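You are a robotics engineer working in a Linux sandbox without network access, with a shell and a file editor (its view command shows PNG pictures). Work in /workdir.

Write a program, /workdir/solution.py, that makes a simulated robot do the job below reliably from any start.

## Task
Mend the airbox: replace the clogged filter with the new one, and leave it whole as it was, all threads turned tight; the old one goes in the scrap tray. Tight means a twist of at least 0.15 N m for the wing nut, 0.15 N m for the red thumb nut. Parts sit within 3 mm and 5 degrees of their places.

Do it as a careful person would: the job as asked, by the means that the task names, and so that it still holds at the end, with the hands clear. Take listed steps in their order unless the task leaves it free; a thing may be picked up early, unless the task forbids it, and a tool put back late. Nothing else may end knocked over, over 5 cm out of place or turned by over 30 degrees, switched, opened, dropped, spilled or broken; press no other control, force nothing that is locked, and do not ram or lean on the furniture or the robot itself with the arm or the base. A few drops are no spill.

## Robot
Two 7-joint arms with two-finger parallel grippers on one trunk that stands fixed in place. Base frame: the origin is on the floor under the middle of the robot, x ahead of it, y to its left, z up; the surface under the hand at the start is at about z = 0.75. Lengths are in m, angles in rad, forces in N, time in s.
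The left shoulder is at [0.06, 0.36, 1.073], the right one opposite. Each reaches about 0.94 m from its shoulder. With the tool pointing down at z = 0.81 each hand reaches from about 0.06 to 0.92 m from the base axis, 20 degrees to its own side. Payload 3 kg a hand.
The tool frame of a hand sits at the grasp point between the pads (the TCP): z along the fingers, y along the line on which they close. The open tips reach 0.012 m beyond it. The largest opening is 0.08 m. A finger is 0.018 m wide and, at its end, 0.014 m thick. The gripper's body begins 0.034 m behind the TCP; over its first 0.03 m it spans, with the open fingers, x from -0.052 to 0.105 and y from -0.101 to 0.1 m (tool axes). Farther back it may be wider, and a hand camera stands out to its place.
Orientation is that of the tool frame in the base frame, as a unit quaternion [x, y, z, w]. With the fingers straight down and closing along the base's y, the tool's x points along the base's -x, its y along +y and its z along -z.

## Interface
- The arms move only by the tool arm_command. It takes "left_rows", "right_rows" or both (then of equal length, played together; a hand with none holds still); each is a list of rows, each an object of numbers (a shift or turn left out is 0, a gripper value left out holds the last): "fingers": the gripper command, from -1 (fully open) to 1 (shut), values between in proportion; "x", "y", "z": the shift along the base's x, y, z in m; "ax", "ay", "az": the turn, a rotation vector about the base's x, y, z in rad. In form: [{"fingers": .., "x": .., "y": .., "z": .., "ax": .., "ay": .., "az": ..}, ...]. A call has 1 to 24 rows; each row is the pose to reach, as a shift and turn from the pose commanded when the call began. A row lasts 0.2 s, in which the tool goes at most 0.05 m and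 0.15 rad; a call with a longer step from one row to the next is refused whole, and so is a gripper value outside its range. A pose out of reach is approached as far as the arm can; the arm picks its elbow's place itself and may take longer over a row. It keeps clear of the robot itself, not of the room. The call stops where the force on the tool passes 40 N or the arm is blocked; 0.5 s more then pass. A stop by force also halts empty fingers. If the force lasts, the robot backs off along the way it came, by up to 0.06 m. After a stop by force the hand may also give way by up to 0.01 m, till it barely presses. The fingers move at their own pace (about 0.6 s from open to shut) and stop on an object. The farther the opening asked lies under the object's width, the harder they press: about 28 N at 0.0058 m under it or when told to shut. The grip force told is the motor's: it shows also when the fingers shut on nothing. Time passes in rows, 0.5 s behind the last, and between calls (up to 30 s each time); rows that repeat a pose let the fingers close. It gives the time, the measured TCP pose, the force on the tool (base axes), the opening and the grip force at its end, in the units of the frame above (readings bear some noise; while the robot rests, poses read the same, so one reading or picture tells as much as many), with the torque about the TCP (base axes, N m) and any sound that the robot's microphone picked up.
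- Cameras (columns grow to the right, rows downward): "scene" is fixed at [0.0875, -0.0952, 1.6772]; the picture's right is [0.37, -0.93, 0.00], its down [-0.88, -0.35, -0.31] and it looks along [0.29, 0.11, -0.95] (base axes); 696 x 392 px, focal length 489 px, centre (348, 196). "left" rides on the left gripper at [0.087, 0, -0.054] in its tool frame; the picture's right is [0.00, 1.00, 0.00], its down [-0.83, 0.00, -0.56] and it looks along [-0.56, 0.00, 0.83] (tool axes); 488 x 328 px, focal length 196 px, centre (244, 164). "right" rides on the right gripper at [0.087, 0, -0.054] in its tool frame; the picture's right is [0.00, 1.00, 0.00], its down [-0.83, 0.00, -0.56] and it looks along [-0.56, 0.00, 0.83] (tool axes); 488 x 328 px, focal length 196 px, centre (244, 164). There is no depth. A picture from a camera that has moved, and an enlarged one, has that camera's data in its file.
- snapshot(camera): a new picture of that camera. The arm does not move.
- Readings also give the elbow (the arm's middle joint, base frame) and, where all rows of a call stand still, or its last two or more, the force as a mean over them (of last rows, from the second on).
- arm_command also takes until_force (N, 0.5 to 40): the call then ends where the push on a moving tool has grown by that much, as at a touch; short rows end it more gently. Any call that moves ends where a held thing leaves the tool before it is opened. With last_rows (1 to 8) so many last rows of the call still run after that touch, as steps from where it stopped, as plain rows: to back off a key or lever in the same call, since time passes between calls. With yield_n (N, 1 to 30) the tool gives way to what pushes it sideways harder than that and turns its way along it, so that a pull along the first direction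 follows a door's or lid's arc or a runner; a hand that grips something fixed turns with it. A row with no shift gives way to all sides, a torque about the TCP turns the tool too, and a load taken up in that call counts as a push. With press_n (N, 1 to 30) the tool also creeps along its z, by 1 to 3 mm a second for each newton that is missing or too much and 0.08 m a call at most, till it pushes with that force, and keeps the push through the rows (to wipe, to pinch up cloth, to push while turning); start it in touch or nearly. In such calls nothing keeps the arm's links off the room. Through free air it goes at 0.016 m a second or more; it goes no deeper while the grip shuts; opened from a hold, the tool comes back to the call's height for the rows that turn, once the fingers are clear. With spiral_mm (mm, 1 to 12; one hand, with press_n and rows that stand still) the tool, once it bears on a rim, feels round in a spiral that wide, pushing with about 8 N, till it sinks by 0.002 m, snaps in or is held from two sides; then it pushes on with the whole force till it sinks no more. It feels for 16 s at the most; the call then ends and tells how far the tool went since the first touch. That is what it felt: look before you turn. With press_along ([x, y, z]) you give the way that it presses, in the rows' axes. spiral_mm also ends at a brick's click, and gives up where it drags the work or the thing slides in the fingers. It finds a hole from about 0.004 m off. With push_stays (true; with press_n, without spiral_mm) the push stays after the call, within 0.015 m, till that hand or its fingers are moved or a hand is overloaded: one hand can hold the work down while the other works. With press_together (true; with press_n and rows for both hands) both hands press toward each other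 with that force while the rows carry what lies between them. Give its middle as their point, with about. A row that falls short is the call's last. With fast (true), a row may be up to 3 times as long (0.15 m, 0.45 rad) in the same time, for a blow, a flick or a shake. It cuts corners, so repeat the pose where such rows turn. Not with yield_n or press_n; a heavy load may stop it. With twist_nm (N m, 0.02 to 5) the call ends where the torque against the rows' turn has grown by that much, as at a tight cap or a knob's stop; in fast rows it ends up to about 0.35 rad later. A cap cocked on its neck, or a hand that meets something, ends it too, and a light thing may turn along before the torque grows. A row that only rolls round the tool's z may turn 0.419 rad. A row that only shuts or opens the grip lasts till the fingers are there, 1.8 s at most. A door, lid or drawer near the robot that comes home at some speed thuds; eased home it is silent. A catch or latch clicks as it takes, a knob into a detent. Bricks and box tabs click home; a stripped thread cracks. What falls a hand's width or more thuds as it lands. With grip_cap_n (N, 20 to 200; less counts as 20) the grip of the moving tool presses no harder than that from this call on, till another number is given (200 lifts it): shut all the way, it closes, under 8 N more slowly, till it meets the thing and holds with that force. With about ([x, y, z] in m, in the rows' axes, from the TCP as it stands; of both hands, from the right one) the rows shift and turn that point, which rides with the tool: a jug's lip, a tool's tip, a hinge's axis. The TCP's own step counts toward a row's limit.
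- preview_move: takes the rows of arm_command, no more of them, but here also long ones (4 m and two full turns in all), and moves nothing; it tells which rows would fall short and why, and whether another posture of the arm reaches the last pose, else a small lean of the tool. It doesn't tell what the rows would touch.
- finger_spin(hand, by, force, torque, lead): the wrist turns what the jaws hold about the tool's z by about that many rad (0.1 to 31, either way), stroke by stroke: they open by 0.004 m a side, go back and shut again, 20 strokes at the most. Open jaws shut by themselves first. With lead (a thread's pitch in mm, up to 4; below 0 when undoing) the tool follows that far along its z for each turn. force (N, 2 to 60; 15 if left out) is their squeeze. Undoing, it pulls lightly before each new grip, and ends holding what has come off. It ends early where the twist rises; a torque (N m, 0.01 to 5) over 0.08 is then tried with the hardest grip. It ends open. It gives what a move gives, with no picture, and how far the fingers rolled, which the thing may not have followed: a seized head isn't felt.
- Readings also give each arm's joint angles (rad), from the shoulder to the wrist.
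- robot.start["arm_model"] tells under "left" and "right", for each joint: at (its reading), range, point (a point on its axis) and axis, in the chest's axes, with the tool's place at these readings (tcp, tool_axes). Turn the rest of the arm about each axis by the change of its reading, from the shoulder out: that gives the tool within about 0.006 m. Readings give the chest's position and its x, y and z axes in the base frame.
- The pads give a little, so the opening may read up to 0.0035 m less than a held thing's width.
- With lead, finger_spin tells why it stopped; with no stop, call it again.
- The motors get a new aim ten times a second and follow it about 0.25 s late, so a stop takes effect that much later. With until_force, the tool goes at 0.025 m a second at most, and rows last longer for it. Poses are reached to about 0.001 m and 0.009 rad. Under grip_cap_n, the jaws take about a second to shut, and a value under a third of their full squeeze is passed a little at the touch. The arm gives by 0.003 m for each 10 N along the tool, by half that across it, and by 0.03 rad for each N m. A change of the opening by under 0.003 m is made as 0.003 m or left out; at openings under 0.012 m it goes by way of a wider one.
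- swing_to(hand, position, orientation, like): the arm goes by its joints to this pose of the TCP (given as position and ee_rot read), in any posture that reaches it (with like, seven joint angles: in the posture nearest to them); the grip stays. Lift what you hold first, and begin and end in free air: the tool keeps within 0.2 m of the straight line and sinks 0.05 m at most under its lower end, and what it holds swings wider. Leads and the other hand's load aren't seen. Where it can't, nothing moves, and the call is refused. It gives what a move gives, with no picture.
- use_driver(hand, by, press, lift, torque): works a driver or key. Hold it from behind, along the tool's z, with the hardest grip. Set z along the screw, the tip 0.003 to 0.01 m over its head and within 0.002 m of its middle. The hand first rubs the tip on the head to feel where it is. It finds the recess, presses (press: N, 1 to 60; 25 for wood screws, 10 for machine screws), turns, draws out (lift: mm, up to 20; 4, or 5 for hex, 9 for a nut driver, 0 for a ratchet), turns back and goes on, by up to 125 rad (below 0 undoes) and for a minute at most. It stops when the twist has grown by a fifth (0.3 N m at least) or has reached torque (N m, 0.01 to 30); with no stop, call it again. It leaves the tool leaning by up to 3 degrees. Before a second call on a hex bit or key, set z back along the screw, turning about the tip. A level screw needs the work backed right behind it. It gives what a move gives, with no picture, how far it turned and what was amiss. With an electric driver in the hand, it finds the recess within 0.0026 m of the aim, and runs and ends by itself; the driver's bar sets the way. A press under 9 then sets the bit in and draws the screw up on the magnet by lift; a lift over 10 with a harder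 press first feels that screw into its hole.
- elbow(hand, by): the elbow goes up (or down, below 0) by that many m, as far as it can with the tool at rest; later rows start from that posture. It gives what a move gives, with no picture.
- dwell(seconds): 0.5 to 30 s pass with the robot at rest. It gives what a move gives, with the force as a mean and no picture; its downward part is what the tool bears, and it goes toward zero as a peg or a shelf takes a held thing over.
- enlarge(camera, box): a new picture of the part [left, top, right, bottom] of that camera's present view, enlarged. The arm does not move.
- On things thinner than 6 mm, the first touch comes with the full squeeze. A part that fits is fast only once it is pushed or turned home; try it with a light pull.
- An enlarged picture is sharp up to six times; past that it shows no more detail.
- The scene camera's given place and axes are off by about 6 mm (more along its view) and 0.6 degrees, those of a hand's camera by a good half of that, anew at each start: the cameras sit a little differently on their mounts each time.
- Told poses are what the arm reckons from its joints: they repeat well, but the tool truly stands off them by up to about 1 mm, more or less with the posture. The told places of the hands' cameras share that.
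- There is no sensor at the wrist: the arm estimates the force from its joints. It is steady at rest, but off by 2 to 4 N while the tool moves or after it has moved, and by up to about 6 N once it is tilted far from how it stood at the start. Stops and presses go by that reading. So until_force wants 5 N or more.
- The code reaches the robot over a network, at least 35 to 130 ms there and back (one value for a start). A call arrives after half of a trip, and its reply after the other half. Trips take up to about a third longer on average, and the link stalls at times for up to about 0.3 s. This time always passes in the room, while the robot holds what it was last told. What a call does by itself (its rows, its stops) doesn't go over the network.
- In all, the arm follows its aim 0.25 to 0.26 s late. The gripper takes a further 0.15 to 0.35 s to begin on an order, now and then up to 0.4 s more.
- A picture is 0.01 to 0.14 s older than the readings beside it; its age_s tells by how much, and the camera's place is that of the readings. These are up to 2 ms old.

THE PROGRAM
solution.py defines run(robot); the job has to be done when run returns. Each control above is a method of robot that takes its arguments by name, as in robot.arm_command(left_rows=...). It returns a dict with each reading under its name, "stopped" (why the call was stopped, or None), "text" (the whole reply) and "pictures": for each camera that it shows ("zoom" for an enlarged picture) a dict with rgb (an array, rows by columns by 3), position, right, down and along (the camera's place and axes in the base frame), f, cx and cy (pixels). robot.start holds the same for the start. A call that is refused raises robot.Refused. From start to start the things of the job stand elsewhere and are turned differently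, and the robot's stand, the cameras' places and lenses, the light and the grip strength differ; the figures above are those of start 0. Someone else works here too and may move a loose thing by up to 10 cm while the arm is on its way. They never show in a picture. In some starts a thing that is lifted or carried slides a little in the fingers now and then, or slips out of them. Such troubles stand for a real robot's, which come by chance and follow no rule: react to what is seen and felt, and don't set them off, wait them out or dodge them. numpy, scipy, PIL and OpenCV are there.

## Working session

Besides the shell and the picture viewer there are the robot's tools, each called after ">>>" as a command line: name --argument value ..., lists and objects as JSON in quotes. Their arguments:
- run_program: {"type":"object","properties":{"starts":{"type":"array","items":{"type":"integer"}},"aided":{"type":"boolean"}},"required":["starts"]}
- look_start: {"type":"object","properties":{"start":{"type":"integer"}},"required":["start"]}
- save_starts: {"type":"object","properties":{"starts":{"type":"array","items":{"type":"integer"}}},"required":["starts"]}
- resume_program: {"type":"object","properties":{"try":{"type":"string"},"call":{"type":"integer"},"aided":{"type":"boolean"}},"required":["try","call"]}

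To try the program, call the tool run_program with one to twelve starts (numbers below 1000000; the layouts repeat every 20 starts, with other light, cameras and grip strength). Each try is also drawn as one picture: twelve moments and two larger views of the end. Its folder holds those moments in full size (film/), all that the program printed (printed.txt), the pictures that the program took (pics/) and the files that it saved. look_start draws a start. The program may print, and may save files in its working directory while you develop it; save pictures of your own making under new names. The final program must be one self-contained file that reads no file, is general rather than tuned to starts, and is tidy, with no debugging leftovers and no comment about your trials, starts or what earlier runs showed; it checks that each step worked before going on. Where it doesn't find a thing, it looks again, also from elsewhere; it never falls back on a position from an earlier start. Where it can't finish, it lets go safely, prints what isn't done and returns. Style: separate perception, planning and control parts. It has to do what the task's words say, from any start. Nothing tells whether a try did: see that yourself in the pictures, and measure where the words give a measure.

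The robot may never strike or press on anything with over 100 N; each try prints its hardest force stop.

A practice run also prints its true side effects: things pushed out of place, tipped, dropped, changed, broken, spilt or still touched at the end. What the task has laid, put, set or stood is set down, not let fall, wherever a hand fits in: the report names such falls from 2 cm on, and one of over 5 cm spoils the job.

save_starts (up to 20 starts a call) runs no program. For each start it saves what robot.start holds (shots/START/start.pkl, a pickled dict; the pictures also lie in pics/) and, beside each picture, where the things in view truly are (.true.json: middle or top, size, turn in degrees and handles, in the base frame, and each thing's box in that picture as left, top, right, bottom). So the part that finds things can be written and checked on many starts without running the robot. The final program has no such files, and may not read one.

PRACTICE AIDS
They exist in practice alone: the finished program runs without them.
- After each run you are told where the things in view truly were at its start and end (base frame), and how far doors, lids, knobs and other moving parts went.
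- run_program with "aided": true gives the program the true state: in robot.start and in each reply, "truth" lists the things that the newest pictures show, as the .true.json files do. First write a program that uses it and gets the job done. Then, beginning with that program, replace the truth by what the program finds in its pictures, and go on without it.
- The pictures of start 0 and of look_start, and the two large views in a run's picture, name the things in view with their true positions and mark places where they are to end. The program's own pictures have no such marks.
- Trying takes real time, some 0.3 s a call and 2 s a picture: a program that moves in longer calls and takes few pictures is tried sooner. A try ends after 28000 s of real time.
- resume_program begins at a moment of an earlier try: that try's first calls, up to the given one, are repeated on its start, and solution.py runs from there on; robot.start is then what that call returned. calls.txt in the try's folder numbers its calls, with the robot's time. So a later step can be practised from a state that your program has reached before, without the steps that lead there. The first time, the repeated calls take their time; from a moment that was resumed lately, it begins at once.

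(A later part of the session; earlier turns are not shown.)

```bash
cd /workdir; cat src/4_planning.py
```

```text
# ----------------------------------------------------------------------------
# Planning. A place of the hand is (x, y, z, yaw, pitch).
# ----------------------------------------------------------------------------

SHOULDER = np.array([0.06, -0.36])
WRIST = 0.207  # behind the TCP
REACH = (0.275, 0.79)  # of the wrist from the shoulder, seen from above
EASY_REACH = (0.335, 0.75)
LAST_JOINT = (-3.45, 1.9)
LEANS = (-0.58, 0.88)  # the pitches at which the hand clears a flat top that its fingertips touch
CAMERA = np.array([0.087, 0, -0.054])  # in the tool frame
HOVER = 0.045
# The motorbike's crash bar, from the bench's front left corner; heights are over the bench.
CRASH_BAR = np.array([(0.45, -0.71, 0.195), (0.38, -0.745, 0.196), (0.335, -0.81, 0.22), (0.26, -0.86, 0.26),
                      (0.195, -0.91, 0.32), (0.167, -0.90, 0.41), (0.175, -0.886, 0.48), (0.217, -0.877, 0.53),
                      (0.29, -0.87, 0.555), (0.49, -0.85, 0.55)])


class Thing:
    """Something on the bench, and where it was last seen. The hand keeps clear of its bulk."""

    def __init__(self, name, model, bulk=None):
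        self.name, self.model, self.bulk = name, model, bulk or model.solids
        self.pose = None

    def distance(self, points, pose=None):
        local = (pose or self.pose).local(points)
        return np.min([solid.distance(local) for solid in self.bulk], axis=0)

    @property
    def middle(self):
        return self.pose.apply(self.model.middle)


class Part(Thing):
    """A thing that has a seat in the housing. With the TCP grip_z over its underside, the jaws go from ready to width."""

    def __init__(self, name, model, seat, grip_z, ready, width, flat_sided=False):
        super().__init__(name, model)
        self.seat, self.grip_z, self.ready, self.width, self.flat_sided = seat, grip_z, ready, width, flat_sided

    @property
    def spread(self):
        """Is it held from inside?"""
        return self.ready < self.width

    def usual_hold(self):
        """Its pose in the tool frame when it is taken just right."""
        return Pose((0, 0, self.grip_z), DOWN)


class Slope:
    """The leaflet's leaning face, and all behind it."""

    @staticmethod
    def distance(q):
        ahead = -0.818 * (q[..., 0] + 0.094) + 0.575 * q[..., 2]
        return corner_distance(np.stack([ahead, np.abs(q[..., 1]) - 0.21, q[..., 2] - 0.265], -1))


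class World:
    """All that is known about the bench: what stands where, what is in the box and what is in the hand."""

    def __init__(self):
        self.corner = None
        studs = [Cylinder(0.005, 0, top, (0, y)) for y, top in ((-STUD_Y, SIDE_STUD_TOP), (0, MIDDLE_STUD_TOP), (STUD_Y, SIDE_STUD_TOP))]
        self.housing = Thing("housing", housing_model(),
                             [Box((-0.072, -0.105, 0), (0.072, 0.105, RIM)), Box((-0.098, -0.08, 0), (0.098, 0.08, 0.055))] + studs)
        self.tray = Thing("scrap tray", tray_model())
        self.leaflet = Thing("leaflet", leaflet_model(), [Slope()])
        self.cover = Part("cover", cover_model(), (0, 0, RIM), 0.02, 0.074, 0.054)
        self.thumb_nuts = [Part(f"{side} thumb nut", thumb_nut_model(), (0, y, 0.074), 0.016, 0.036, 0.023)
                           for side, y in (("right", -STUD_Y), ("left", STUD_Y))]
        self.wing_nut = Part("wing nut", wing_nut_model(), (0, 0, 0.077), 0.0155, 0.046, 0.0333, flat_sided=True)
        self.plate = Part("end plate", plate_model(), (0, 0, 0.062), 0.017, 0.044, 0.0253)
        self.old_filter = Part("clogged filter", filter_model(), (0, 0, 0.004), 0.059, 0.011, 0.021)
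        self.new_filter = Part("new filter", filter_model("yellow"), (0, 0, 0.004), 0.059, 0.011, 0.021)
        self.nuts = [*self.thumb_nuts, self.wing_nut]
        self.parts = [*self.nuts, self.cover, self.plate, self.old_filter, self.new_filter]
        self.inside = []
        self.held = self.hold = None

    @property
    def box(self):
        """What tells the box's place: the cover while it is on, else the housing."""
        return self.cover if self.cover in self.inside else self.housing

    def obstacles(self, but=None):
        """(thing, pose) of all that stands somewhere."""
        return [(thing, thing.pose) for thing in [self.housing, self.tray, self.leaflet] + self.parts
                if thing.pose is not None and thing is not but]

    def crash_bar(self):
        return self.corner.apply(np.vstack([np.linspace(a, b, 3) for a, b in zip(CRASH_BAR, CRASH_BAR[1:])]))

    def seat(self, part):
        return self.housing.pose * Pose(part.seat)

    def stud_tip(self, part):
        """The tip of the stud that the part goes onto; for the cover, the point between two of them."""
        side = part is self.cover or part in self.thumb_nuts
        return np.r_[self.seat(part).p[:2], BENCH + (SIDE_STUD_TOP if side else MIDDLE_STUD_TOP)]

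    def on_its_stud(self, part):
        slack = 0.022 if part.spread else 0.004
        tip = self.stud_tip(part)
        return part.pose.tilt < 0.2 and np.linalg.norm((part.pose.p - tip)[:2]) < slack and part.pose.p[2] < tip[2]

    def in_tray(self, part):
        return np.abs(self.tray.pose.local(part.pose.p)).max() < 0.025

    def over_box(self, point):
        return bool((np.abs(self.housing.pose.local(point)[:2]) < (0.07, 0.105)).all())

    def first_hit(self, eye, target, but):
        """The first point on the way from the eye to the target that lies on a thing, and that thing; else the target and None."""
        points = np.linspace(eye, target, 150)
        touches = [(thing.distance(points, pose) < 0.002, thing) for thing, pose in self.obstacles(but)]
        k, thing = min(((touch.argmax(), thing) for touch, thing in touches if touch.any()), key=lambda hit: hit[0], default=(-1, None))
        return points[k], thing

    def top_near(self, point, radius, but):
        """The height of the tallest thing within the radius of the upright through the point."""
        return max([BENCH] + [pose.apply(thing.model.hull)[:, 2].max() for thing, pose in self.obstacles(but) if thing is not self.leaflet
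                              and np.linalg.norm((pose.p - point)[:2]) < radius + thing.model.radius])

    def has_room_for(self, part, point):
        """Could the part's middle be at the point: on the bench, and in no other part?"""
        x, y, z = self.corner.local(point)
        return x > -0.02 and y < 0.02 and z > -0.01 and all(
            thing.distance(point, pose) > 0 and np.linalg.norm(thing.middle - point) > 0.3 * thing.model.height
            for thing, pose in self.obstacles(part) if thing is not self.housing)

    def room_test(self, part):
        return lambda pose: self.has_room_for(part, pose.apply(part.model.middle))

    def put_inside(self, part, pose=None):
        part.pose = pose or self.seat(part)
        self.inside.append(part)

    def update(self, thing, pose):
        """Note where a thing stands. The housing and the parts in it go together."""
        if thing is self.housing or thing is self.box:
            housing = Pose.level(*pose.p[:2], BENCH, self.housing.pose.yaw + wrap(pose.yaw - self.housing.pose.yaw, np.pi))
            for part in self.inside:
                part.pose = housing * self.housing.pose.inverse() * part.pose
            self.housing.pose = housing
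        if thing is not self.housing:
            thing.pose = pose

    def found(self, part, pose):
        """Note how a part lies that was lost, taking it to have turned as little as may be. It counts as inside if it is on its stud."""
        if abs(wrap(pose.yaw - part.pose.yaw)) > np.pi / 2:
            pose = pose * Pose.level(0, 0, 0, np.pi)
        self.inside, part.pose = [other for other in self.inside if other is not part], pose
        if self.on_its_stud(part):
            self.put_inside(part, Pose.level(*pose.p, pose.yaw))

    def take(self, part, hold):
        """The part is in the fingers from now on, at the pose hold in the tool frame."""
        self.held, self.hold, part.pose = part, hold, None
        if part in self.inside:
            self.inside.remove(part)


def hand_axes(places):
    return Rotation.from_euler("ZY", places[..., 3:]).as_matrix() @ DOWN


def raised(places, height):
    return np.asarray(places, float) + (0, 0, height, 0, 0)


def backed(places, distance):
    """The places moved back along the fingers."""
    return np.concatenate([places[..., :3] - distance * hand_axes(places)[..., 2], places[..., 3:]], -1)


def tip_depth(pitch):
    """How far the fingertips reach under the TCP."""
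    return 0.012 * np.cos(pitch) + 0.009 * np.abs(np.sin(pitch))


def upright_pitch(hold):
    """The hand's pitch at which a part in that hold stands upright."""
    axis = DOWN @ hold.R[:, 2]
    return -np.arctan2(axis[0], axis[2])


def gripped(part, hold):
    """The hold once the fingers have centred the part and squared it to themselves."""
    upright = turn((0, np.arctan2(-hold.R[0, 2], -hold.R[2, 2]), 0)) @ DOWN
    roll = Pose(R=upright.T @ hold.R).yaw if part.model.symmetry else 0.0
    axes = upright @ turn((roll - wrap(roll, np.pi / 2) * part.flat_sided) * UP)
    return Pose(hold.apply(part.grip_z * UP) * (1, 0, 1) - axes @ (part.grip_z * UP), axes)


def fit_for_stud(part, hold):
    """Does a hand that stands about upright and square hold the part as it has to go into the box?"""
    twist = wrap((Pose(R=DOWN) * hold).yaw, np.pi) if part.model.symmetry else 0.0
    return abs(upright_pitch(hold)) < 0.26 and abs(twist) < 0.35


def hand_balls(opening, load=None, hold=None):
    """Balls (tool frame: x, y, z, radius) that fill the hand, the wrist and the points of a load."""
    balls = [(x, side * (opening / 2 + out), z, radius) for side in (-1, 1) for x in (-0.003, 0.003)
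             for out, z, radius in ((0.007, 0.005, 0.0075), (0.01, -0.008, 0.01), (0.016, -0.022, 0.012))]
    across = (-0.1, -0.066, -0.033, 0, 0.033, 0.066, 0.1)
    balls += [(x, y, z, 0.0) for y in across for x, z in ((-0.033, -0.034), (0, -0.034), (0.033, -0.034), (-0.053, -0.048), (-0.053, -0.085), (0.04, -0.085))]
    balls += [(x, y, z, 0.0) for y in (-0.022, 0.022) for x, z in ((0.062, -0.039), (0.09, -0.044), (0.105, -0.058), (0.105, -0.085))]
    balls += [(0, 0, z, radius) for z, radius in ((-0.14, 0.085), (-0.2, 0.07), (-0.26, 0.075), (-0.33, 0.075))]
    if load is not None:
        low, high = load.model.hull.min(0), load.model.hull.max(0)
        xs, ys = (np.linspace(a, b, int((b - a) / 0.025) + 2) for a, b in zip(low[:2], high[:2]))
        points = np.array([(x, y, 0) for x in xs for y in ys])
        points[:, :2] *= np.minimum(1, load.model.radius / (np.linalg.norm(points, axis=1) + 1e-9))[:, None]
        balls += [(*p, 0.0) for p in (hold or load.usual_hold()).apply(points)]
    return np.array(balls)


def wrist_from_shoulder(places):
    return backed(places, WRIST)[..., :2] - SHOULDER


def within_reach(places):
    """Can the arm stand at each place without stretching out, folding up, flipping its wrist or rolling to a limit?"""
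    way, fingers = wrist_from_shoulder(places), hand_axes(places)[:, :2, 2]
    radius = np.linalg.norm(way, axis=1)
    outward = (fingers * way).sum(1) / radius
    leftward = (fingers[:, 1] * way[:, 0] - fingers[:, 0] * way[:, 1]) / radius
    bend = 0.15 + 1.3 * (radius - REACH[0]) - outward
    roll = np.arctan2(way[:, 1], way[:, 0]) - places[:, 3]
    rolls = np.array([roll, roll - np.arctan2(leftward, bend)])
    return (radius > REACH[0]) & (radius < REACH[1]) & (bend > 0) & (rolls.min(0) > LAST_JOINT[0]) & (rolls.max(0) < LAST_JOINT[1])


def cramp(places):
    """How much nearer to the shoulder the wrist is at each place than the arm likes; a leaning hand needs more room."""
    return np.maximum(0.33 + 0.15 * np.abs(places[:, 4]) - np.linalg.norm(wrist_from_shoulder(places), axis=1), 0)


def clearance(world, obstacles, balls, places):
    """The least gap between the hand at each place and anything that it must not touch; -1 out of reach."""
    gaps = np.full(len(places), -1.0)
    reached = within_reach(places) if len(places) else []
    if not np.any(reached):
        return gaps
    points = places[reached, None, :3] + balls[:, :3] @ hand_axes(places[reached]).transpose(0, 2, 1)
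    body = balls[:, 2] < -0.03
    near = np.where(body, 3 * (points[..., 2] - BENCH), 1.0)
    for thing, pose in obstacles:
        close = np.linalg.norm(places[reached, :2] - pose.p[:2], axis=1) < thing.model.radius + 0.22
        near[close] = np.minimum(near[close], thing.distance(points[close], pose))
    near[:, body] = np.minimum(near[:, body], cKDTree(world.crash_bar()).query(points[:, body])[0] - 0.026)
    gaps[reached] = (near - balls[:, 3]).min(1)
    return gaps


def least_clearance(world, obstacles, balls, stages):
    """For each of several ways, the least clearance at its stages; stages[k] holds the k-th place of every way."""
    gaps = clearance(world, obstacles, balls, stages[0])
    for places in stages[1:]:
        free = gaps > 0
        gaps[free] = np.minimum(gaps[free], clearance(world, obstacles, balls, places[free]))
    return gaps


def along(corners):
    """Close-set places on the lines through the corners."""
    return np.vstack([np.linspace(a, b, int(max(np.linalg.norm((b - a)[:3]) / 0.012, np.abs(b - a)[3:].max() / 0.12)) + 2)
                      for a, b in zip(corners, corners[1:])])


def route(world, obstacles, balls, start, goal, margin=0.015):
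    """Places from start to goal, as low as is safe: up, across and down. None if there is no way."""
    start, goal = np.array(start, float), np.array(goal, float)
    across = np.array([start[1] - goal[1], goal[0] - start[0], 0, 0, 0])
    across /= np.linalg.norm(across) + 1e-9
    heights = np.arange(max(start[2], goal[2]), max(start[2], goal[2], BENCH + 0.27) + 0.001, 0.012)
    for end in (start, goal):
        gaps = clearance(world, obstacles, balls, np.array([np.r_[end[:2], z, end[3:]] for z in heights]).reshape(-1, 5))
        blocked = (gaps < 0) & (np.cumsum(gaps >= 0) > 0 if end is start else True)
        heights = heights[np.cumsum(blocked) == 0]
    leaning = abs(start[4]) + abs(goal[4]) > 0.15 or abs(start[3] - goal[3]) > 1
    options = [(z + 0.7 * abs(bend) + 0.03 * abs(turned - 0.5), z, bend, turned) for z in heights
               for bend in (0, -0.04, 0.04, -0.08, 0.08, -0.14, 0.14) for turned in ((0.5, 0, 1) if leaning else (0.5,))]
    best = (-np.inf, None)
    for _, z, bend, turned in sorted(options):
        middle = np.r_[((start + goal) / 2 + bend * across)[:3], (start + turned * (goal - start))[3:]]
        corners = [np.r_[c[:2], z, c[3:]] for c in ([start, goal] if bend == 0 and turned == 0.5 else [start, middle, goal])]
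        gap = clearance(world, obstacles, balls, along(corners)[1:]).min()
        if gap >= margin:
            return corners + [goal]
        best = max(best, (gap - 0.001 * abs(bend) - 0.001 * z, corners + [goal]), key=lambda b: b[0])
    return best[1] if best[0] > 0.001 else None


def free_air(world):
    """A high place before the box at which the upper arm leans well back."""
    way = world.housing.pose.p[:2] - SHOULDER
    return np.r_[SHOULDER + 0.39 * way / np.linalg.norm(way), BENCH + 0.24, 0, 0]


def grip_place(part, point, yaw, pitch):
    """The hand's place at the point, with the fingertips clear of what the part lies on."""
    return np.r_[point[:2], max(point[2], part.model.lowest(part.pose) + tip_depth(pitch) + 0.0015), yaw, pitch]


def grip_yaws(part):
    """The yaws at which the fingers close square to the part's axis and suit its shape."""
    x, y, axis = part.pose.R.T
    if part.flat_sided:
        lines = [v for v in (y, x) if abs(v[2]) < 0.72]
    elif np.hypot(*axis[:2]) > 0.15:
        lines = [np.cross(UP, axis)]
    else:
        return part.pose.yaw + np.arange(-36, 37) * np.pi / 12
    return [np.arctan2(-v[0], v[1]) + k * np.pi for v in lines for k in range(-1, 3)]


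PITCHES = {0.0, -0.2, 0.2, -0.4, 0.4, 0.6, 0.75, *LEANS, -0.8, 1.1, 1.3}


def square_grips(world, part):
    """Hand places square to the part, and their costs.

    Best is a grip that holds the part upright under an upright hand; next best one from which it can be stood up.
    """
    options = []
    for yaw in grip_yaws(part):
        axis = turn(-yaw * UP) @ part.pose.R[:, 2]
        tilt = np.arctan2(axis[0], axis[2])
        twist = abs(wrap(yaw - part.pose.yaw, 2 * np.pi if part is world.cover else np.pi)) * bool(part.model.symmetry)
        for pitch in PITCHES | {round(float(np.clip(tilt, -0.8, 1.3)), 2)}:
            lean = wrap(pitch - tilt)
            left_over = abs(lean - np.clip(lean, *LEANS))
            if abs(lean) < 0.3 if part.spread else left_over == 0 or part in world.nuts:
                cost = 0.3 * abs(lean) + left_over + 0.1 * (twist > 0.1) + 0.02 * twist
                options.append((grip_place(part, part.pose.apply(part.grip_z * UP), yaw, pitch), cost))
    return options


def any_grips(world, part):
    """Hand places that take a nut anyhow, down to a pinch with the tips, only to fetch it out into the open; and their costs."""
    return [(grip_place(part, hand_pose(part.middle, yaw, pitch).apply((aside, 0, -short)), yaw, pitch), 0.1 * abs(pitch) + 15 * (abs(aside) + short))
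            for yaw, pitch, aside, short in product(np.arange(-15, 31) * np.pi / 18, PITCHES, (0, -0.005, 0.005), (0, 0.004, 0.008))
            if part in world.nuts]


def plan_grips(world, part, failed=(), without=None):
    """The hand's places for taking the part, with their clearances, best first; as if the thing named were not there."""
    if part in world.inside:
        bearing = np.arctan2(*(part.pose.p[:2] - SHOULDER)[::-1])
        yaw = bearing + wrap(part.pose.yaw - bearing, np.pi) if part.flat_sided else world.housing.pose.yaw
        return [(grip_place(part, part.pose.apply(part.grip_z * UP), yaw, 0.0), 0.0)]
    obstacles = [(thing, pose) for thing, pose in world.obstacles(but=part) if thing is not without]
    grips = []
    for rank, kind in enumerate((square_grips, any_grips)):
        if options := kind(world, part):
            places, costs = (np.array(column) for column in zip(*options))
            gaps = least_clearance(world, obstacles, hand_balls(part.ready), [raised(places, 0.004), backed(places, 0.025), backed(places, HOVER)])
            costs += 3 * rank + 0.002 * np.abs(places[:, 3]) - np.minimum(gaps, 0.03) + 30 * np.maximum(0.006 - gaps, 0) + 2 * cramp(places)
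            for place in failed:
                costs += 2.0 * (np.abs(places - place)[:, 3:].max(1) < 0.15)
            grips += [(cost, place, gap) for cost, place, gap in zip(costs, places, gaps) if gap > 0.001]
        if len(grips) > len(failed) + 1:
            break
    return [(place, gap) for _, place, gap in sorted(grips, key=lambda grip: grip[0])]


def in_the_way(world, part):
    """The loose part whose removal would give the hand most room at this one, or None."""
    room = {other: max((gap for _, gap in plan_grips(world, part, without=other)), default=0) for other in world.parts
            if other is not part and other not in world.inside and not world.in_tray(other) and plan_grips(world, other)}
    return max((other for other in room if room[other] > 0), key=room.get, default=None)


def stands_free(world, part):
    """Does the part stand upright on the bench, where an upright hand gets at it?"""
    grips = plan_grips(world, part)
    return part.pose.tilt < 0.05 and abs(part.pose.p[2] - BENCH) < 0.002 and bool(grips) and grips[0][0][4] == 0 and grips[0][1] > 0.008


def setting_place(part, hold, point, yaw):
    """The hand's place that sets the held part on the point, as upright as the hand can lean."""
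    pitch = np.clip(upright_pitch(hold), *LEANS)
    pitch *= abs(pitch) > 0.025
    pose = hand_pose((0, 0, 0), yaw, pitch) * hold
    return np.r_[point[:2] - pose.p[:2], point[2] + max(-part.model.lowest(pose), tip_depth(pitch)), yaw, pitch]


def parking_places(world, part, hold):
    """Hand places that would set the part on the bench within easy reach, and the part's gaps to the bench's edges."""
    height, _, pitch = setting_place(part, hold, np.zeros(3), 0.0)[2:]
    twist = (hand_pose((0, 0, 0), 0, pitch) * hold).yaw
    places = np.array([(x, y, height, yaw) for x in np.arange(0.035, 0.38, 0.015) for y in np.arange(-0.9, -0.03, 0.015)
                       for yaw in np.arange(-3, 6, 0.5 if part is world.cover else 1) * np.pi / 6])
    c, s = np.abs(np.cos(places[:, 3] + twist)), np.abs(np.sin(places[:, 3] + twist))
    half_x, half_y = np.abs(part.model.hull[:, :2]).max(0)
    edge_gap = np.minimum(places[:, 0] - np.minimum(c * half_x + s * half_y, part.model.radius),
                          -places[:, 1] - np.minimum(s * half_x + c * half_y, part.model.radius))
    places = np.c_[world.corner.apply(places[:, :3]), places[:, 3] + world.corner.yaw, np.full(len(places), pitch)]
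    radius = np.linalg.norm(places[:, :2] - SHOULDER, axis=1)
    keep = (edge_gap > -0.005) & (radius > EASY_REACH[0]) & (radius < EASY_REACH[1]) & within_reach(places)
    return places[keep], edge_gap[keep], twist


def plan_parking(world, avoid=()):
    """A free spot on the bench for the held part that leaves room for larger parts still to come.

    It keeps out of the circles (point, radius) to avoid. Gives the point and the hand's yaw there, or None.
    """
    box, taken = world.housing.pose, []
    to_come = [p for p in (world.cover, world.plate) if p.model.radius > world.held.model.radius and p in world.inside]
    for part in to_come * (world.new_filter not in world.inside) + [world.held]:
        hold = world.hold if part is world.held else part.usual_hold()
        places, edge_gap, twist = parking_places(world, part, hold)
        obstacles = world.obstacles() + taken
        spots = np.c_[places[:, :2], np.full(len(places), BENCH + 0.002)]
        room = np.min([thing.distance(spots, pose) for thing, pose in obstacles], axis=0)
        keep = (room > np.abs(part.model.hull[:, :2]).max(0).min() + 0.006) & (np.abs(world.tray.pose.local(spots)).max(1) > 0.06)
        for point, radius in avoid:
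            keep &= np.linalg.norm(places[:, :2] - point[:2], axis=1) > radius
        places, edge_gap = places[keep], edge_gap[keep]
        balls = hand_balls(part.ready, part, hold)
        gap = least_clearance(world, obstacles, balls, [raised(places, height) for height in (0.002, 0.055, 0.11)])
        way = places[:, :2] - SHOULDER
        bar_gap = cKDTree(world.crash_bar()[:, :2]).query(places[:, :2])[0]
        wanted_edge_gap = 0.02 if part is world.cover else 0.11 - part.model.radius
        cost = (0.4 * np.linalg.norm(places[:, :2] - box.p[:2], axis=1) + 400 * np.maximum(0.035 - gap, 0) ** 2
                + 40 * np.maximum(wanted_edge_gap - edge_gap, 0) ** 2 + 10 * np.maximum(0.2 - bar_gap, 0) ** 2
                + 0.015 * np.abs(wrap(places[:, 3] + twist * (part is world.cover))) + 2 * cramp(places)
                + 0.2 * np.abs(places[:, 4] * np.cos(places[:, 3] - np.arctan2(way[:, 1], way[:, 0]))))
        for k in [k for k in np.argsort(cost) if gap[k] > 0.006][:120:6]:
            if route(world, obstacles, balls, free_air(world), raised(places[k], HOVER)):
                if part is world.held:
                    return np.r_[hand_pose(places[k, :3], *places[k, 3:]).apply(hold.p)[:2], BENCH], places[k, 3]
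                taken.append((part, Pose.level(*places[k, :2], BENCH, places[k, 3])))
                break
    return None


def plan_lookouts(world, thing, point, heights):
    """Clear hand places from which the camera looks down on the point, from well apart, best first."""
    stands = np.array(list(product(np.arange(-3, 7) * np.pi / 6, heights, (0.2, 0.5, 0.85))))
    yaw, height, slant = stands.T
    beyond = CAMERA[0] - slant * (height - CAMERA[2])
    places = np.c_[point + np.c_[beyond * np.cos(yaw), beyond * np.sin(yaw), height], yaw, 0 * yaw]
    gaps = clearance(world, world.obstacles(), hand_balls(0.05), places)
    eyes = places[:, :3] + hand_axes(places) @ CAMERA
    hidden = np.array([np.linalg.norm(world.first_hit(eye, point, thing)[0] - point) for eye in eyes])
    cost = height / 2 + 0.06 * np.abs(slant - 0.5) + 0.01 * np.abs(yaw) - 2 * np.minimum(gaps, 0.03) + 3 * hidden + 2 * cramp(places)
    chosen = []
    for k in np.argsort(cost):
        if gaps[k] > 0.012 and all(np.linalg.norm((eyes[k] - eyes[j])[:2]) > 0.7 * heights[0] for j in chosen):
            chosen.append(k)
    return list(places[chosen])


def plan_search(world, thing):
    """Hand places from which to look for a lost thing, each with the point that it looks at: its last place, then all over the bench."""
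    last = np.r_[thing.pose.p[:2], BENCH + 0.02]
    middles = world.corner.apply([(x, y, 0.02) for x in (0.08, 0.28) for y in (-0.08, -0.3, -0.52, -0.74, -0.95)])
    for point, count in [(last, 3)] + [(middle, 1) for middle in sorted(middles, key=lambda m: np.linalg.norm(m - last))]:
        for place in plan_lookouts(world, thing, point, (0.2, 0.25))[:count]:
            yield place, point
```

```bash
cd /workdir; cat src/5_control.py
```

```text
# ----------------------------------------------------------------------------
# Control
# ----------------------------------------------------------------------------

FULL_OPENING = 0.08
ROLL_ROW = 0.405
WRIST_MIDDLE = -0.785
GIVE = 0.0003  # metres that the arm gives for each newton along the tool
ROLL_GIVE = 0.03  # radians that it gives for each newton metre


class Failure(Exception):
    """The job cannot go on."""


class Blocked(Failure):
    """There is no way to where the hand should go."""

    def __str__(self):
        return "no safe way for the hand"


class Slipped(Exception):
    """The held part has left the fingers."""


def steps(start, end, most):
    """Even steps from start (left out) to end."""
    return np.linspace(start, end, int(np.ceil(abs(end - start) / most)) + 1)[1:].tolist()


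def finger_command(opening):
    return float(np.clip(1 - 2 * opening / FULL_OPENING, -1, 1))


class Arm:
    """One arm, with its last readings and the pose that it is commanded to (aim, aim_yaw)."""

    def __init__(self, robot, side):
        self.robot, self.side = robot, side
        self.read(robot.start)
        self.aim, self.aim_yaw = self.pose, self.yaw

    def read(self, reply):
        def value(name):
            return np.array(reply[f"{self.side}_{name}"], float)

        self.pose = Pose(value("position"), Rotation.from_quat(value("ee_rot")).as_matrix())
        self.push, self.twist = value("contact_force")[2], value("moment")[2]
        self.opening, self.squeeze = float(value("grip_width")), float(value("grip_force"))
        self.stopped = reply.get("stopped")
        self.joints = q = value("joint angles")
        rough = (q[0] + q[2] - q[4] - q[6]) * (1 if self.side == "right" else -1)
        self.yaw = rough + wrap(self.pose.yaw - rough)
        self.middle_yaw = self.yaw + q[6] - WRIST_MIDDLE

    @property
    def place(self):
        """The aim as (x, y, z, yaw, pitch)."""
        pitch = pitch_of(self.aim)
        return np.r_[self.aim.p, self.aim_yaw, pitch * (abs(pitch) > 0.02)]

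    def command(self, rows, goal, goal_yaw, **options):
        """Play the rows. True if they ran to their end."""
        self.read(self.robot.arm_command(**{f"{self.side}_rows": rows}, **options))
        self.aim, self.aim_yaw = goal, goal_yaw
        short = np.linalg.norm(self.pose.p - goal.p) > 0.012 or abs(self.yaw - goal_yaw) > 0.1
        if self.stopped or short:
            self.aim, self.aim_yaw = self.pose, self.yaw
        return not (self.stopped or short)

    def wait(self, seconds):
        self.read(self.robot.dwell(seconds=seconds))

    def trust_readings(self):
        """In free air the hand stands at its aim: drop an aim that has strayed from the readings."""
        if np.abs(self.pose.p - self.aim.p).max() > 0.0013:
            self.aim, self.aim_yaw = self.pose, self.yaw

    def move(self, goal, step=0.035, **options):
        """Go straight to the place, in rows of at most step metres. True if nothing stopped the hand."""
        start, goal = self.place, np.asarray(goal, float)
        count = int(np.ceil(max(np.linalg.norm((goal - start)[:3]) / step, np.abs(goal - start)[3:].sum() / 0.135, 1)))
        places = np.linspace(start, goal, count + 1)[1:]
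        for first in range(0, count, 20):
            rows = []
            for place in places[first:first + 20]:
                pose = hand_pose(place[:3], *place[3:])
                values = np.r_[pose.p - self.aim.p, turn_vector(pose.R @ self.aim.R.T)]
                rows.append(dict(zip(("x", "y", "z", "ax", "ay", "az"), values.tolist())))
            if not self.command(rows, pose, place[3], **options):
                return False
        return True

    def settle_on(self, goal, **options):
        """Like move, but it makes up for how far the hand now stands beside its aim."""
        return self.move(goal + np.r_[np.clip(self.aim.p - self.pose.p, -0.0015, 0.0015), 0, 0], **options)

    def rise(self, height, step=0.015, **options):
        return self.move(raised(self.place, height), step, **options)

    def back_off(self, distance, step=0.015):
        return self.move(backed(self.place, distance), step)

    def roll(self, yaw):
        """Turn the hand about the upright through the TCP."""
        if self.place[4]:
            return self.move(np.r_[self.place[:3], yaw, self.place[4]])
        angle = yaw - self.aim_yaw
        rows = [{"az": a} for a in steps(0, angle, ROLL_ROW)]
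        return abs(angle) < 1e-3 or self.command(rows, self.aim.moved(spin=(0, 0, angle)), yaw)

    @property
    def askew(self):
        """Has the upper arm wandered round its own axis? That costs reach."""
        return abs(self.joints[2]) > 1.0

    def keep_elbow_up(self):
        if abs(np.sin(self.joints[1]) * np.sin(self.joints[2])) > 0.12:
            with suppress(self.robot.Refused):
                self.read(self.robot.elbow(hand=self.side, by=0.3))

    def straighten(self):
        """Go back to the posture with the elbow over the line from shoulder to hand. The hand strays a little on the way."""
        bearing = np.arctan2(*(self.aim.p[:2] - SHOULDER)[::-1])
        like = [bearing, 0, 0, self.joints[3], 0, self.joints[5], bearing - self.aim_yaw]
        try:
            self.read(self.robot.swing_to(hand=self.side, position=self.aim.p.tolist(), like=np.array(like).tolist(),
                                          orientation=Rotation.from_matrix(self.aim.R).as_quat().tolist()))
        except self.robot.Refused:
            return
        self.aim, self.aim_yaw = self.pose, self.yaw

    def grip(self, opening):
        self.command([{"fingers": finger_command(opening)}], self.aim, self.aim_yaw)

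    def regrip(self, opening, position, yaw, sweep=0.0, lean=0.0):
        """Go to the position, open, roll to the yaw, shut, and then roll by the sweep, leaning with that force; all in one call."""
        shift = dict(zip("xyz", (position - self.aim.p).tolist()))
        back, sink = yaw - self.aim_yaw, lean * GIVE
        rows = [shift, {**shift, "fingers": finger_command(opening)}]
        rows += [{**shift, "az": a} for a in steps(0, back, ROLL_ROW)]
        rows += [{**shift, "az": back, "fingers": 1}]
        rows += [{**shift, "z": shift["z"] - sink, "az": a} for a in steps(back, back + sweep, ROLL_ROW)]
        return self.command(rows, Pose(position - sink * UP, turn((0, 0, back + sweep)) @ self.aim.R), yaw + sweep)

    def twist_through(self, angles, lean=None):
        """Roll through the angles, while the hand leans on the work with that force or keeps its height."""
        sink = 0.0 if lean is None else self.aim.p[2] - self.pose.p[2] + lean * GIVE
        return self.command([{"az": a, "z": -sink} for a in angles], self.aim.moved(-sink * UP, (0, 0, angles[-1])),
                            self.aim_yaw + angles[-1])

    def ease_off(self):
        """Stop leaning on the work."""
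        self.twist_through([0.0], 0)

    def felt_twist(self):
        """The torque against a clockwise roll, but for an offset: from its reading and from how far the wrist lags."""
        return (self.twist + 2 * (self.yaw - self.aim_yaw) / ROLL_GIVE) / 3

    def feel_in(self):
        """Feel round with what the hand holds, which bears on a rim, until it sinks in."""
        self.command([{}, {}], self.aim, self.aim_yaw, press_n=8, spiral_mm=3)
        self.aim, self.aim_yaw = self.pose, self.yaw


class Pilot:
    """Moves the working hand clear of all that is known, and watches over what it holds."""

    def __init__(self, arm, world):
        self.arm, self.world = arm, world

    def grips(self, part):
        """Do the fingers stand on something that may be the part?"""
        if part.spread:
            return abs(self.arm.opening - part.width) < 0.0035
        return 0.004 < self.arm.opening < part.ready - 0.004

    def checked(self, went):
        """Pass on how a move ended, unless the held part is gone."""
        part = self.world.held
        if part and not (self.grips(part) and (part.spread or self.arm.squeeze > 10)):
            self.arm.wait(1.5)
            if not self.grips(part):
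                raise Slipped
        return went

    def follow(self, way):
        """Go from place to place, in short legs between which the elbow is kept up."""
        arm = self.arm
        for corner in way:
            if np.linalg.norm(corner[:3] - arm.aim.p) < 0.01 and abs(corner[3] - arm.aim_yaw) > 0.5 and not arm.place[4]:
                if not self.checked(arm.roll(corner[3])):
                    return False
            start = arm.place
            leg = 0.08 if max(abs(start[4]), abs(corner[4])) > 0.15 else 0.36
            length = max(np.linalg.norm((corner - start)[:3]), np.abs(corner - start)[3:].sum() / 4.5)
            for share in steps(0, 1, leg / length) if length > 0.0005 else ():
                if not self.checked(arm.move(start + share * (corner - start), step=0.03)):
                    return False
                arm.keep_elbow_up()
                arm.trust_readings()
        return True

    def try_travel(self, goal):
        """Go to the place over or round all that is known. False if there is no way."""
        arm, world, goal = self.arm, self.world, np.array(goal, float)
        if (np.abs(goal - arm.place) < (0.012, 0.012, 0.012, 0.1, 0.1)).all() and self.follow([goal]):
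            return True
        for margin in (0.015, 0.03, 0.05):
            way = route(world, world.obstacles(), hand_balls(arm.opening, world.held, world.hold), arm.place, goal, margin)
            if way is None:
                return False
            if self.follow(way):
                return True
        return False

    def start_afresh(self):
        """Go up into free air and straighten the arm there."""
        if not self.try_travel(free_air(self.world)):
            self.checked(self.arm.rise(0.04, until_force=15))
            self.try_travel(free_air(self.world))
        if self.arm.pose.p[2] > BENCH + 0.2:
            self.arm.straighten()
            note("straightened", self.arm.joints)

    def travel_to_any(self, goals):
        """Go to the first of the places to which there is a way. Gives its number."""
        for afresh in (False, True):
            if afresh:
                self.start_afresh()
            for k, goal in enumerate(goals):
                if self.try_travel(goal):
                    return k
        raise Blocked

    def travel(self, goal):
        self.travel_to_any([goal])
```

```bash
cd /workdir; sed -n 1,350p src/6_job.py
```

```text
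# ----------------------------------------------------------------------------
# Looking: where the camera goes, and what its pictures tell about the world
# ----------------------------------------------------------------------------

SURVEY = [(0.42, -0.2, 1.1, 0, 0.3), (0.42, 0.03, 1.1, 0, 0.3), (0.36, -0.1, 1.15, 0, 0.15), (0.48, 0.12, 1.1, 0.5, 0.3),
          (0.4, -0.18, 1.12, -0.5, 0.3)]
SEEN = 0.48  # the least likeness of a thing that is really there


class Eyes:
    def __init__(self, camera, pilot):
        self.camera, self.pilot, self.arm, self.world = camera, pilot, pilot.arm, pilot.world

    def view(self):
        world, tool = self.world, self.arm.pose
        riders = [(fingers_model(self.arm.opening), tool)]
        if world.held:
            riders.append((world.held.model, tool * world.hold))
        return self.camera.view(riders, [(thing.model, pose) for thing, pose in world.obstacles()])

    def survey(self):
        """Find the closed box, calibrate the camera on it, and find all else on the bench."""
        arm, world = self.arm, self.world
        for count in (2, 5, 5):
            arm.move(np.r_[arm.aim.p[:2], 1.12, 0, 0])
            views = []
            for place in SURVEY[:count]:
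                arm.move(place)
                views.append(self.view())
            box, score = find_closed_box(world.cover.model, views)
            if score > SEEN and self.calibrate_on(box, views) and self.find_surroundings(views):
                for part in world.parts:
                    if part is not world.new_filter:
                        world.put_inside(part)
                return
        raise Failure("the airbox, the new filter and the tray were not all found")

    def calibrate_on(self, box, far_views):
        arm, world = self.arm, self.world
        views = {0: list(far_views), 1: [], 2: []}
        for y, z, quarters in ((0, 0.18, 0), (0, 0.09, 0), (0, 0.09, 2), (0, 0.09, 1), (STUD_Y, 0.07, 0), (-STUD_Y, 0.07, 0)):
            yaw = box.yaw + quarters * np.pi / 2
            if abs(yaw - arm.aim_yaw) > 1:
                arm.roll(yaw)
            arm.move(np.r_[box.apply((0, y, z)), yaw, 0])
            view = self.view()
            views[quarters] += [view, self.camera.close_up(view, box.apply((0, 0, 0.02)), 0.045)]
        error, box, score = calibrate(views[0], views[2], views[1], world.cover.model, box)
        note("calibrated", error.p * 1000, score)
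        if score > 0.27:
            self.camera.error, world.housing.pose = error, box.moved((0, 0, -RIM))
        return score > 0.27

    def find_surroundings(self, views):
        world, box = self.world, self.world.housing.pose
        tray, tray_score = find_coloured(world.tray.model, views, BENCH)
        new_filter, filter_score = find_coloured(world.new_filter.model, views, BENCH)
        if min(tray_score, filter_score) < SEEN:
            return False
        corner, corner_score = find_bench_corner(views, box, tray)
        leaflet, leaflet_score = search(world.leaflet.model, views, Pose(box.p + (0.28, 0, 0)), 0.18, 0.35)
        note("surroundings", tray_score, filter_score, corner_score, leaflet_score)
        world.tray.pose, world.new_filter.pose, world.corner, world.leaflet.pose = tray, new_filter, corner, leaflet
        return True

    def close_ups(self, view, thing, pose):
        """The view, with enlarged pictures of what tells most about the thing's place."""
        world = self.world
        if thing is world.housing:
            balls = [(pose.apply((0, y, 0.076)), 0.02) for y in (-STUD_Y, STUD_Y)]
        elif thing is world.cover:
            balls = [(pose.apply((0, 0, 0.02)), 0.04)]
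        else:
            balls = [(pose.apply((0, 0, 0.7 * thing.model.height)), thing.model.radius + 0.008)] * (thing is not world.tray)
        return [view] + [self.camera.close_up(view, *ball) for ball in balls if view.shows(ball[0])]

    def sight(self, thing, view=None, span=0.012, swing=0.35):
        """Look for the thing on its level, near where it is thought to be, and note its pose. True if it is seen."""
        world, view = self.world, view or self.view()

        def stud_unseen(pose):
            tips = pose.apply([(0, y, SIDE_STUD_TOP) for y in (-STUD_Y, STUD_Y)])
            return float(thing is world.housing and not view.sample(view.clear(), tips).all())

        def near(views, guess):
            return search(thing.model, views, guess, 0.004, 0.003 / thing.model.radius, 0.0005)

        wide = search(thing.model, [view], thing.pose, span, np.pi if thing is world.wing_nut else swing, handicap=stud_unseen)
        pose, score = max(wide, near([view], thing.pose), key=lambda f: f[1])
        if score > 0.2:
            pose, score = near(self.close_ups(view, thing, pose), pose)
        note("sight", thing, pose, score)
        unmoved = np.linalg.norm(pose.p - thing.pose.p) < 0.003 and abs(wrap(pose.yaw - thing.pose.yaw)) < 0.03
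        seen = score > SEEN - 0.12 * unmoved
        if seen:
            world.update(thing, pose)
        return seen

    def locate(self, thing, view=None):
        """Update the thing's pose. True if it was where it was thought to be, so that the hand has not moved."""
        if self.sight(thing, view):
            return True
        self.hunt(thing)
        return False

    def check_box(self):
        """See where the box stands now."""
        box = self.world.housing.pose
        self.pilot.travel((*box.apply((0.02, 0, 0.17)), box.yaw, 0))
        if not self.sight(self.world.box, span=0.02):
            self.hunt(self.world.box)

    def hunt(self, thing):
        """Look from several places for a thing that is not where it was, or may not lie as it did."""
        world = self.world
        note("HUNT", thing)
        if thing in (world.box, world.housing, world.tray):
            found = self.hunt_standing(thing)
        elif thing in world.inside:
            found = self.hunt_standing(world.box) and self.examine(thing, thing.middle) or self.hunt_part(thing)
        else:
            found = self.hunt_part(thing)
        if not found:
            raise Failure(f"the {thing.name} was not found")

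    def hunt_standing(self, thing):
        """For a thing that can only have been shifted and turned on the bench."""
        return any(self.pilot.try_travel(place) and self.sight(thing, span=0.13, swing=np.pi)
                   for place in plan_lookouts(self.world, thing, thing.middle, (0.19, 0.24))[:4])

    def hunt_part(self, part):
        """For a part that may lie anywhere and anyhow."""
        tried = []
        for place, point in plan_search(self.world, part):
            for clue in self.clues(part, self.view(), point)[:2] if self.pilot.try_travel(place) else ():
                if sum(np.linalg.norm(clue - other) < 0.02 for other in tried) < 2:
                    tried.append(clue)
                    if self.examine(part, clue):
                        return True
        return False

    def patches(self, part, view, z):
        """Places on the level z where the view shows patches of the part's colour that nothing known accounts for."""
        known = [(thing.model, pose) for thing, pose in self.world.obstacles(part) if thing is not self.world.tray]
        area = np.pi * part.model.radius ** 2
        return blobs(view, part.model.tint, z, 0.04 * area, 4 * area, known)

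    def clues(self, part, view, point):
        """Where the view, which looks at the point, suggests the middle of the part; likeliest first."""
        world, model = self.world, part.model.detailed
        if model.tint:
            hits = [world.first_hit(view.pose.p, place, part) for place in self.patches(part, view, BENCH + model.middle[2])]
            clues = [view.at_height(view.project(hit), hit[2] + model.middle[2]) if thing else hit
                     for hit, thing in hits if thing is not world.leaflet]
            clues = sorted((c for c in clues if world.has_room_for(part, c)), key=lambda c: np.linalg.norm(c - point))
        else:
            bench = np.r_[point[:2], BENCH]
            levels = [(bench, 0.16, [0.002]), (world.seat(part).p, 0.09, [0, 0.008, 0.016]),
                      (bench, 0.07, np.arange(0.012, world.top_near(point, model.radius + 0.04, part) - BENCH + 0.013, 0.01))]
            found = [search_lying(model, [view], base + model.middle, model.rests[:1], span, heights, 0.004, world.room_test(part))
                     for base, span, heights in levels if view.shows(base)]
            found.sort(key=lambda f: 0.7 * np.linalg.norm((f[0].p - point)[:2]) - f[1])
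            clues = [pose.apply(model.middle) for pose, score in found if score > 0.2]
        note("clues", part, np.round(clues, 3).tolist(), peek=True)
        return clues

    def examine(self, part, point):
        """Look at the point from two sides for the part, however it lies, and note its pose. True if it is there."""
        world, model, views, marks = self.world, part.model.detailed, [], []
        span, sure = 0.012 + 0.3 * model.radius, 0.6 if model.tint else 0.4 if part is world.cover else 0.53
        for place in plan_lookouts(world, part, point, model.radius + np.array([0.08, 0.12, 0.17]))[:6]:
            if len(views) < 2 and self.pilot.try_travel(place):
                view = self.view()
                near = [p for p in self.patches(part, view, point[2]) if np.linalg.norm(p - point) < 0.05] if part in world.nuts else []
                marks.append(near[0] if near else point)
                views.append(self.camera.close_up(view, (marks[-1] + point) / 2, model.radius + span + np.linalg.norm(marks[-1] - point) / 2))
        if not views:
            return False
        seen, miss = crossing([view.pose.p for view in views], marks)
        if len(views) == 2 and miss < 0.005 and np.linalg.norm(seen - point) < 0.06:
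            point = seen
        for _ in range(2):
            pose, score = search_lying(model, views, point, model.rests, span, np.arange(-0.6, 0.61, 0.15) * span,
                                       max(0.0015, model.radius / 30), world.room_test(part))
            note("examined", part, pose, pose.tilt, point.round(4).tolist(), score)
            if score < 0.7 * sure or np.abs(pose.apply(model.middle) - point).max() < 0.5 * span:
                break
            point = pose.apply(model.middle)
        if score < sure:
            return False
        if pose.tilt < 0.15:
            flat = Pose.level(*pose.p[:2], BENCH if abs(pose.p[2] - BENCH) < 0.003 else pose.p[2], pose.yaw)
            flat = refine(model, flat, views, ON_A_LEVEL if model.symmetry else ON_A_LEVEL_ROUND, 0.001)
            if likeness(model, flat, views)[0] > score - 0.04:
                pose = flat
        world.found(part, pose)
        return True

    def measure_hold(self, view):
        """Find how the part lies in the fingers. True if it is seen there."""
        world, tool = self.world, self.arm.pose
        part = world.held
        views = self.close_ups(view, part, tool * world.hold)
        rolls = (-0.15, 0, 0.15) if part is world.wing_nut else [0]
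        for span in (0.006, 0.016):
            pose, score = search_in_hand(part.model, views, tool, world.hold, rolls, span)
            note("hold", part, pose, score, tool.inverse() * pose)
            if score > SEEN:
                world.hold = tool.inverse() * pose
                return True
        return False

    def measure_stud(self, view, tip):
        pose, score = search(stud_model(), [self.camera.close_up(view, tip, 0.01)], Pose(tip), 0.003, step=0.0003)
        note("stud", (pose.p - tip) * 1000, score)
        return pose.p if score > SEEN else tip

    def rise_of(self, nut):
        """How far the nut stands over its seat, seen from over it and after a quarter turn; None if it is not on its stud."""
        arm, seat = self.arm, Pose((*nut.pose.p[:2], self.world.seat(nut).p[2]), nut.pose.R)
        views = self.close_ups(self.view(), nut, seat)
        arm.roll(arm.aim_yaw + np.copysign(np.pi / 2, arm.middle_yaw - arm.aim_yaw))
        views += self.close_ups(self.view(), nut, seat)
        pose, score = search_on_stud(nut.model, views, seat, np.pi / 2)
        note("rise", nut, pose, score, pose.p[2] - seat.p[2])
        if score < SEEN or np.linalg.norm((pose.p - self.world.seat(nut).p)[:2]) > 0.004:
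            return None
        nut.pose = pose
        return pose.p[2] - seat.p[2]


# ----------------------------------------------------------------------------
# Handling: taking parts, setting them down and fitting them
# ----------------------------------------------------------------------------


class Handler:
    def __init__(self, eyes):
        self.eyes, self.pilot, self.arm, self.world = eyes, eyes.pilot, eyes.arm, eyes.world
        self.in_doubt = False  # whether the held part may lie in the fingers otherwise than thought

    def make_room(self, part):
        """Move a neighbour aside if the hand cannot get at the part."""
        if not plan_grips(self.world, part) and (other := in_the_way(self.world, part)):
            note("MAKE ROOM", other)
            self.set_aside(other, [(part.middle, 0.11 + other.model.radius)])

    def hover_over(self, part, failed=()):
        """Bring the hand to a little short of the best grip that it can get to. Gives that grip."""
        grips = [place for place, _ in plan_grips(self.world, part, failed)[:8]]
        if not grips:
            raise Failure(f"the {part.name} lies where the hand cannot get at it")
        return grips[self.pilot.travel_to_any([backed(grip, HOVER) for grip in grips])]

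    def reach_for(self, part, failed, roll=0.0):
        """Find the part and bring the open fingers round it. Grips that do not work are added to those that failed."""
        arm, eyes, hunted = self.arm, self.eyes, bool(failed)
        for _ in range(6):
            self.make_room(part)
            if abs(arm.opening - part.ready) > 0.003:
                arm.grip(part.ready)
            if arm.askew:
                self.pilot.start_afresh()
            self.hover_over(part, failed)
            if part.pose.tilt > 0.05 or eyes.sight(part) or hunted:
                goal = self.hover_over(part, failed) + (0, 0, 0, roll, 0)
                note("grip", part, goal.round(3).tolist())
                if arm.roll(goal[3]) and arm.move(backed(goal, 0.022), step=0.005, until_force=8):
                    arm.settle_on(goal, step=0.004, until_force=8)
                if np.linalg.norm(arm.pose.p - goal[:3]) < 0.003:
                    return
                failed.append(goal)
                arm.move(backed(goal, HOVER))
            eyes.hunt(part)
            hunted = True
        raise Failure(f"the hand did not get round the {part.name}")

    def pick(self, part):
        arm, world, failed = self.arm, self.world, []
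        for _ in range(4):
            self.reach_for(part, failed)
            arm.grip(part.width + 0.009 if part.spread else 0.0)
            if self.pilot.grips(part):
                under_studs = BENCH + MIDDLE_STUD_TOP - part.model.lowest(part.pose)
                lift = max(0.025, (under_studs + 0.012) * world.over_box(part.pose.p))
                self.in_doubt = part.pose.tilt > 0.15 or abs(arm.opening - part.width) > 0.0035
                world.take(part, gripped(part, arm.pose.inverse() * part.pose))
                self.pilot.checked(arm.back_off(lift, step=0.012))
                return
            failed.append(arm.place)
            arm.grip(part.ready)
            arm.back_off(HOVER)
            self.eyes.hunt(part)
        raise Failure(f"the {part.name} could not be gripped")

    def let_go(self, level):
        """Open the fingers and rise. The part is taken to stand upright on the level, where it was left."""
        arm, world = self.arm, self.world
        part, pose = world.held, arm.pose * world.hold
        part.pose, world.held = Pose.level(*pose.p[:2], level, pose.yaw), None
        arm.grip(0.008 if part.spread else part.ready)
        arm.rise(HOVER)

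    def gap_over(self, level):
        return self.world.held.model.lowest(self.arm.pose * self.world.hold) - level

    def press_down(self, level):
        """Lower the held part until it bears. Gives how far it then is over the level."""
        arm, checked = self.arm, self.pilot.checked
        if self.gap_over(level) < 0.006 or checked(arm.rise(0.004 - self.gap_over(level), 0.005, until_force=7)):
            checked(arm.rise(-0.0045 - self.gap_over(level), 0.0013, until_force=6))
        return self.gap_over(level)

    def set_down(self, point, yaw, tolerance=0.004):
        """Set the held part down on the point, and see how it lies. True if it stands there as it was set."""
        arm, world = self.arm, self.world
        part = world.held
        self.pilot.travel(raised(setting_place(part, world.hold, point, yaw), HOVER))
        measured = self.eyes.measure_hold(self.eyes.view())
        self.pilot.travel(raised(setting_place(part, world.hold, point, yaw), 0.035))
        gap = self.press_down(point[2])
        if gap > tolerance:
            self.pilot.checked(arm.rise(0.01))
            gap = self.press_down(point[2])
        note("down", part, gap, arm.place.round(3).tolist(), (arm.pose * world.hold).tilt)
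        if gap > tolerance:
            self.pilot.checked(arm.rise(HOVER))
            raise Blocked
        sure = measured and not self.in_doubt and gap < 0.004 and abs(upright_pitch(world.hold)) < 0.3
        self.let_go(point[2])
        if sure:
            return self.eyes.locate(part)
        if not self.eyes.examine(part, part.middle):
            self.eyes.hunt(part)
        return False

    def park(self, avoid=()):
        """Set the held part down on a free spot. True if it stands there."""
        part, tried = self.world.held, []
        while len(tried) < 4 and (spot := plan_parking(self.world, [*avoid, *tried])):
            try:
                return self.set_down(*spot, tolerance=0.004 + 0.007 * len(tried))
            except Blocked:
                tried.append((spot[0], 0.07))
        raise Failure(f"there is no room to put the {part.name} down")

    def scrap(self):
        """Set the held part into the tray. True if it is seen in there."""
        world, eyes = self.world, self.eyes
```

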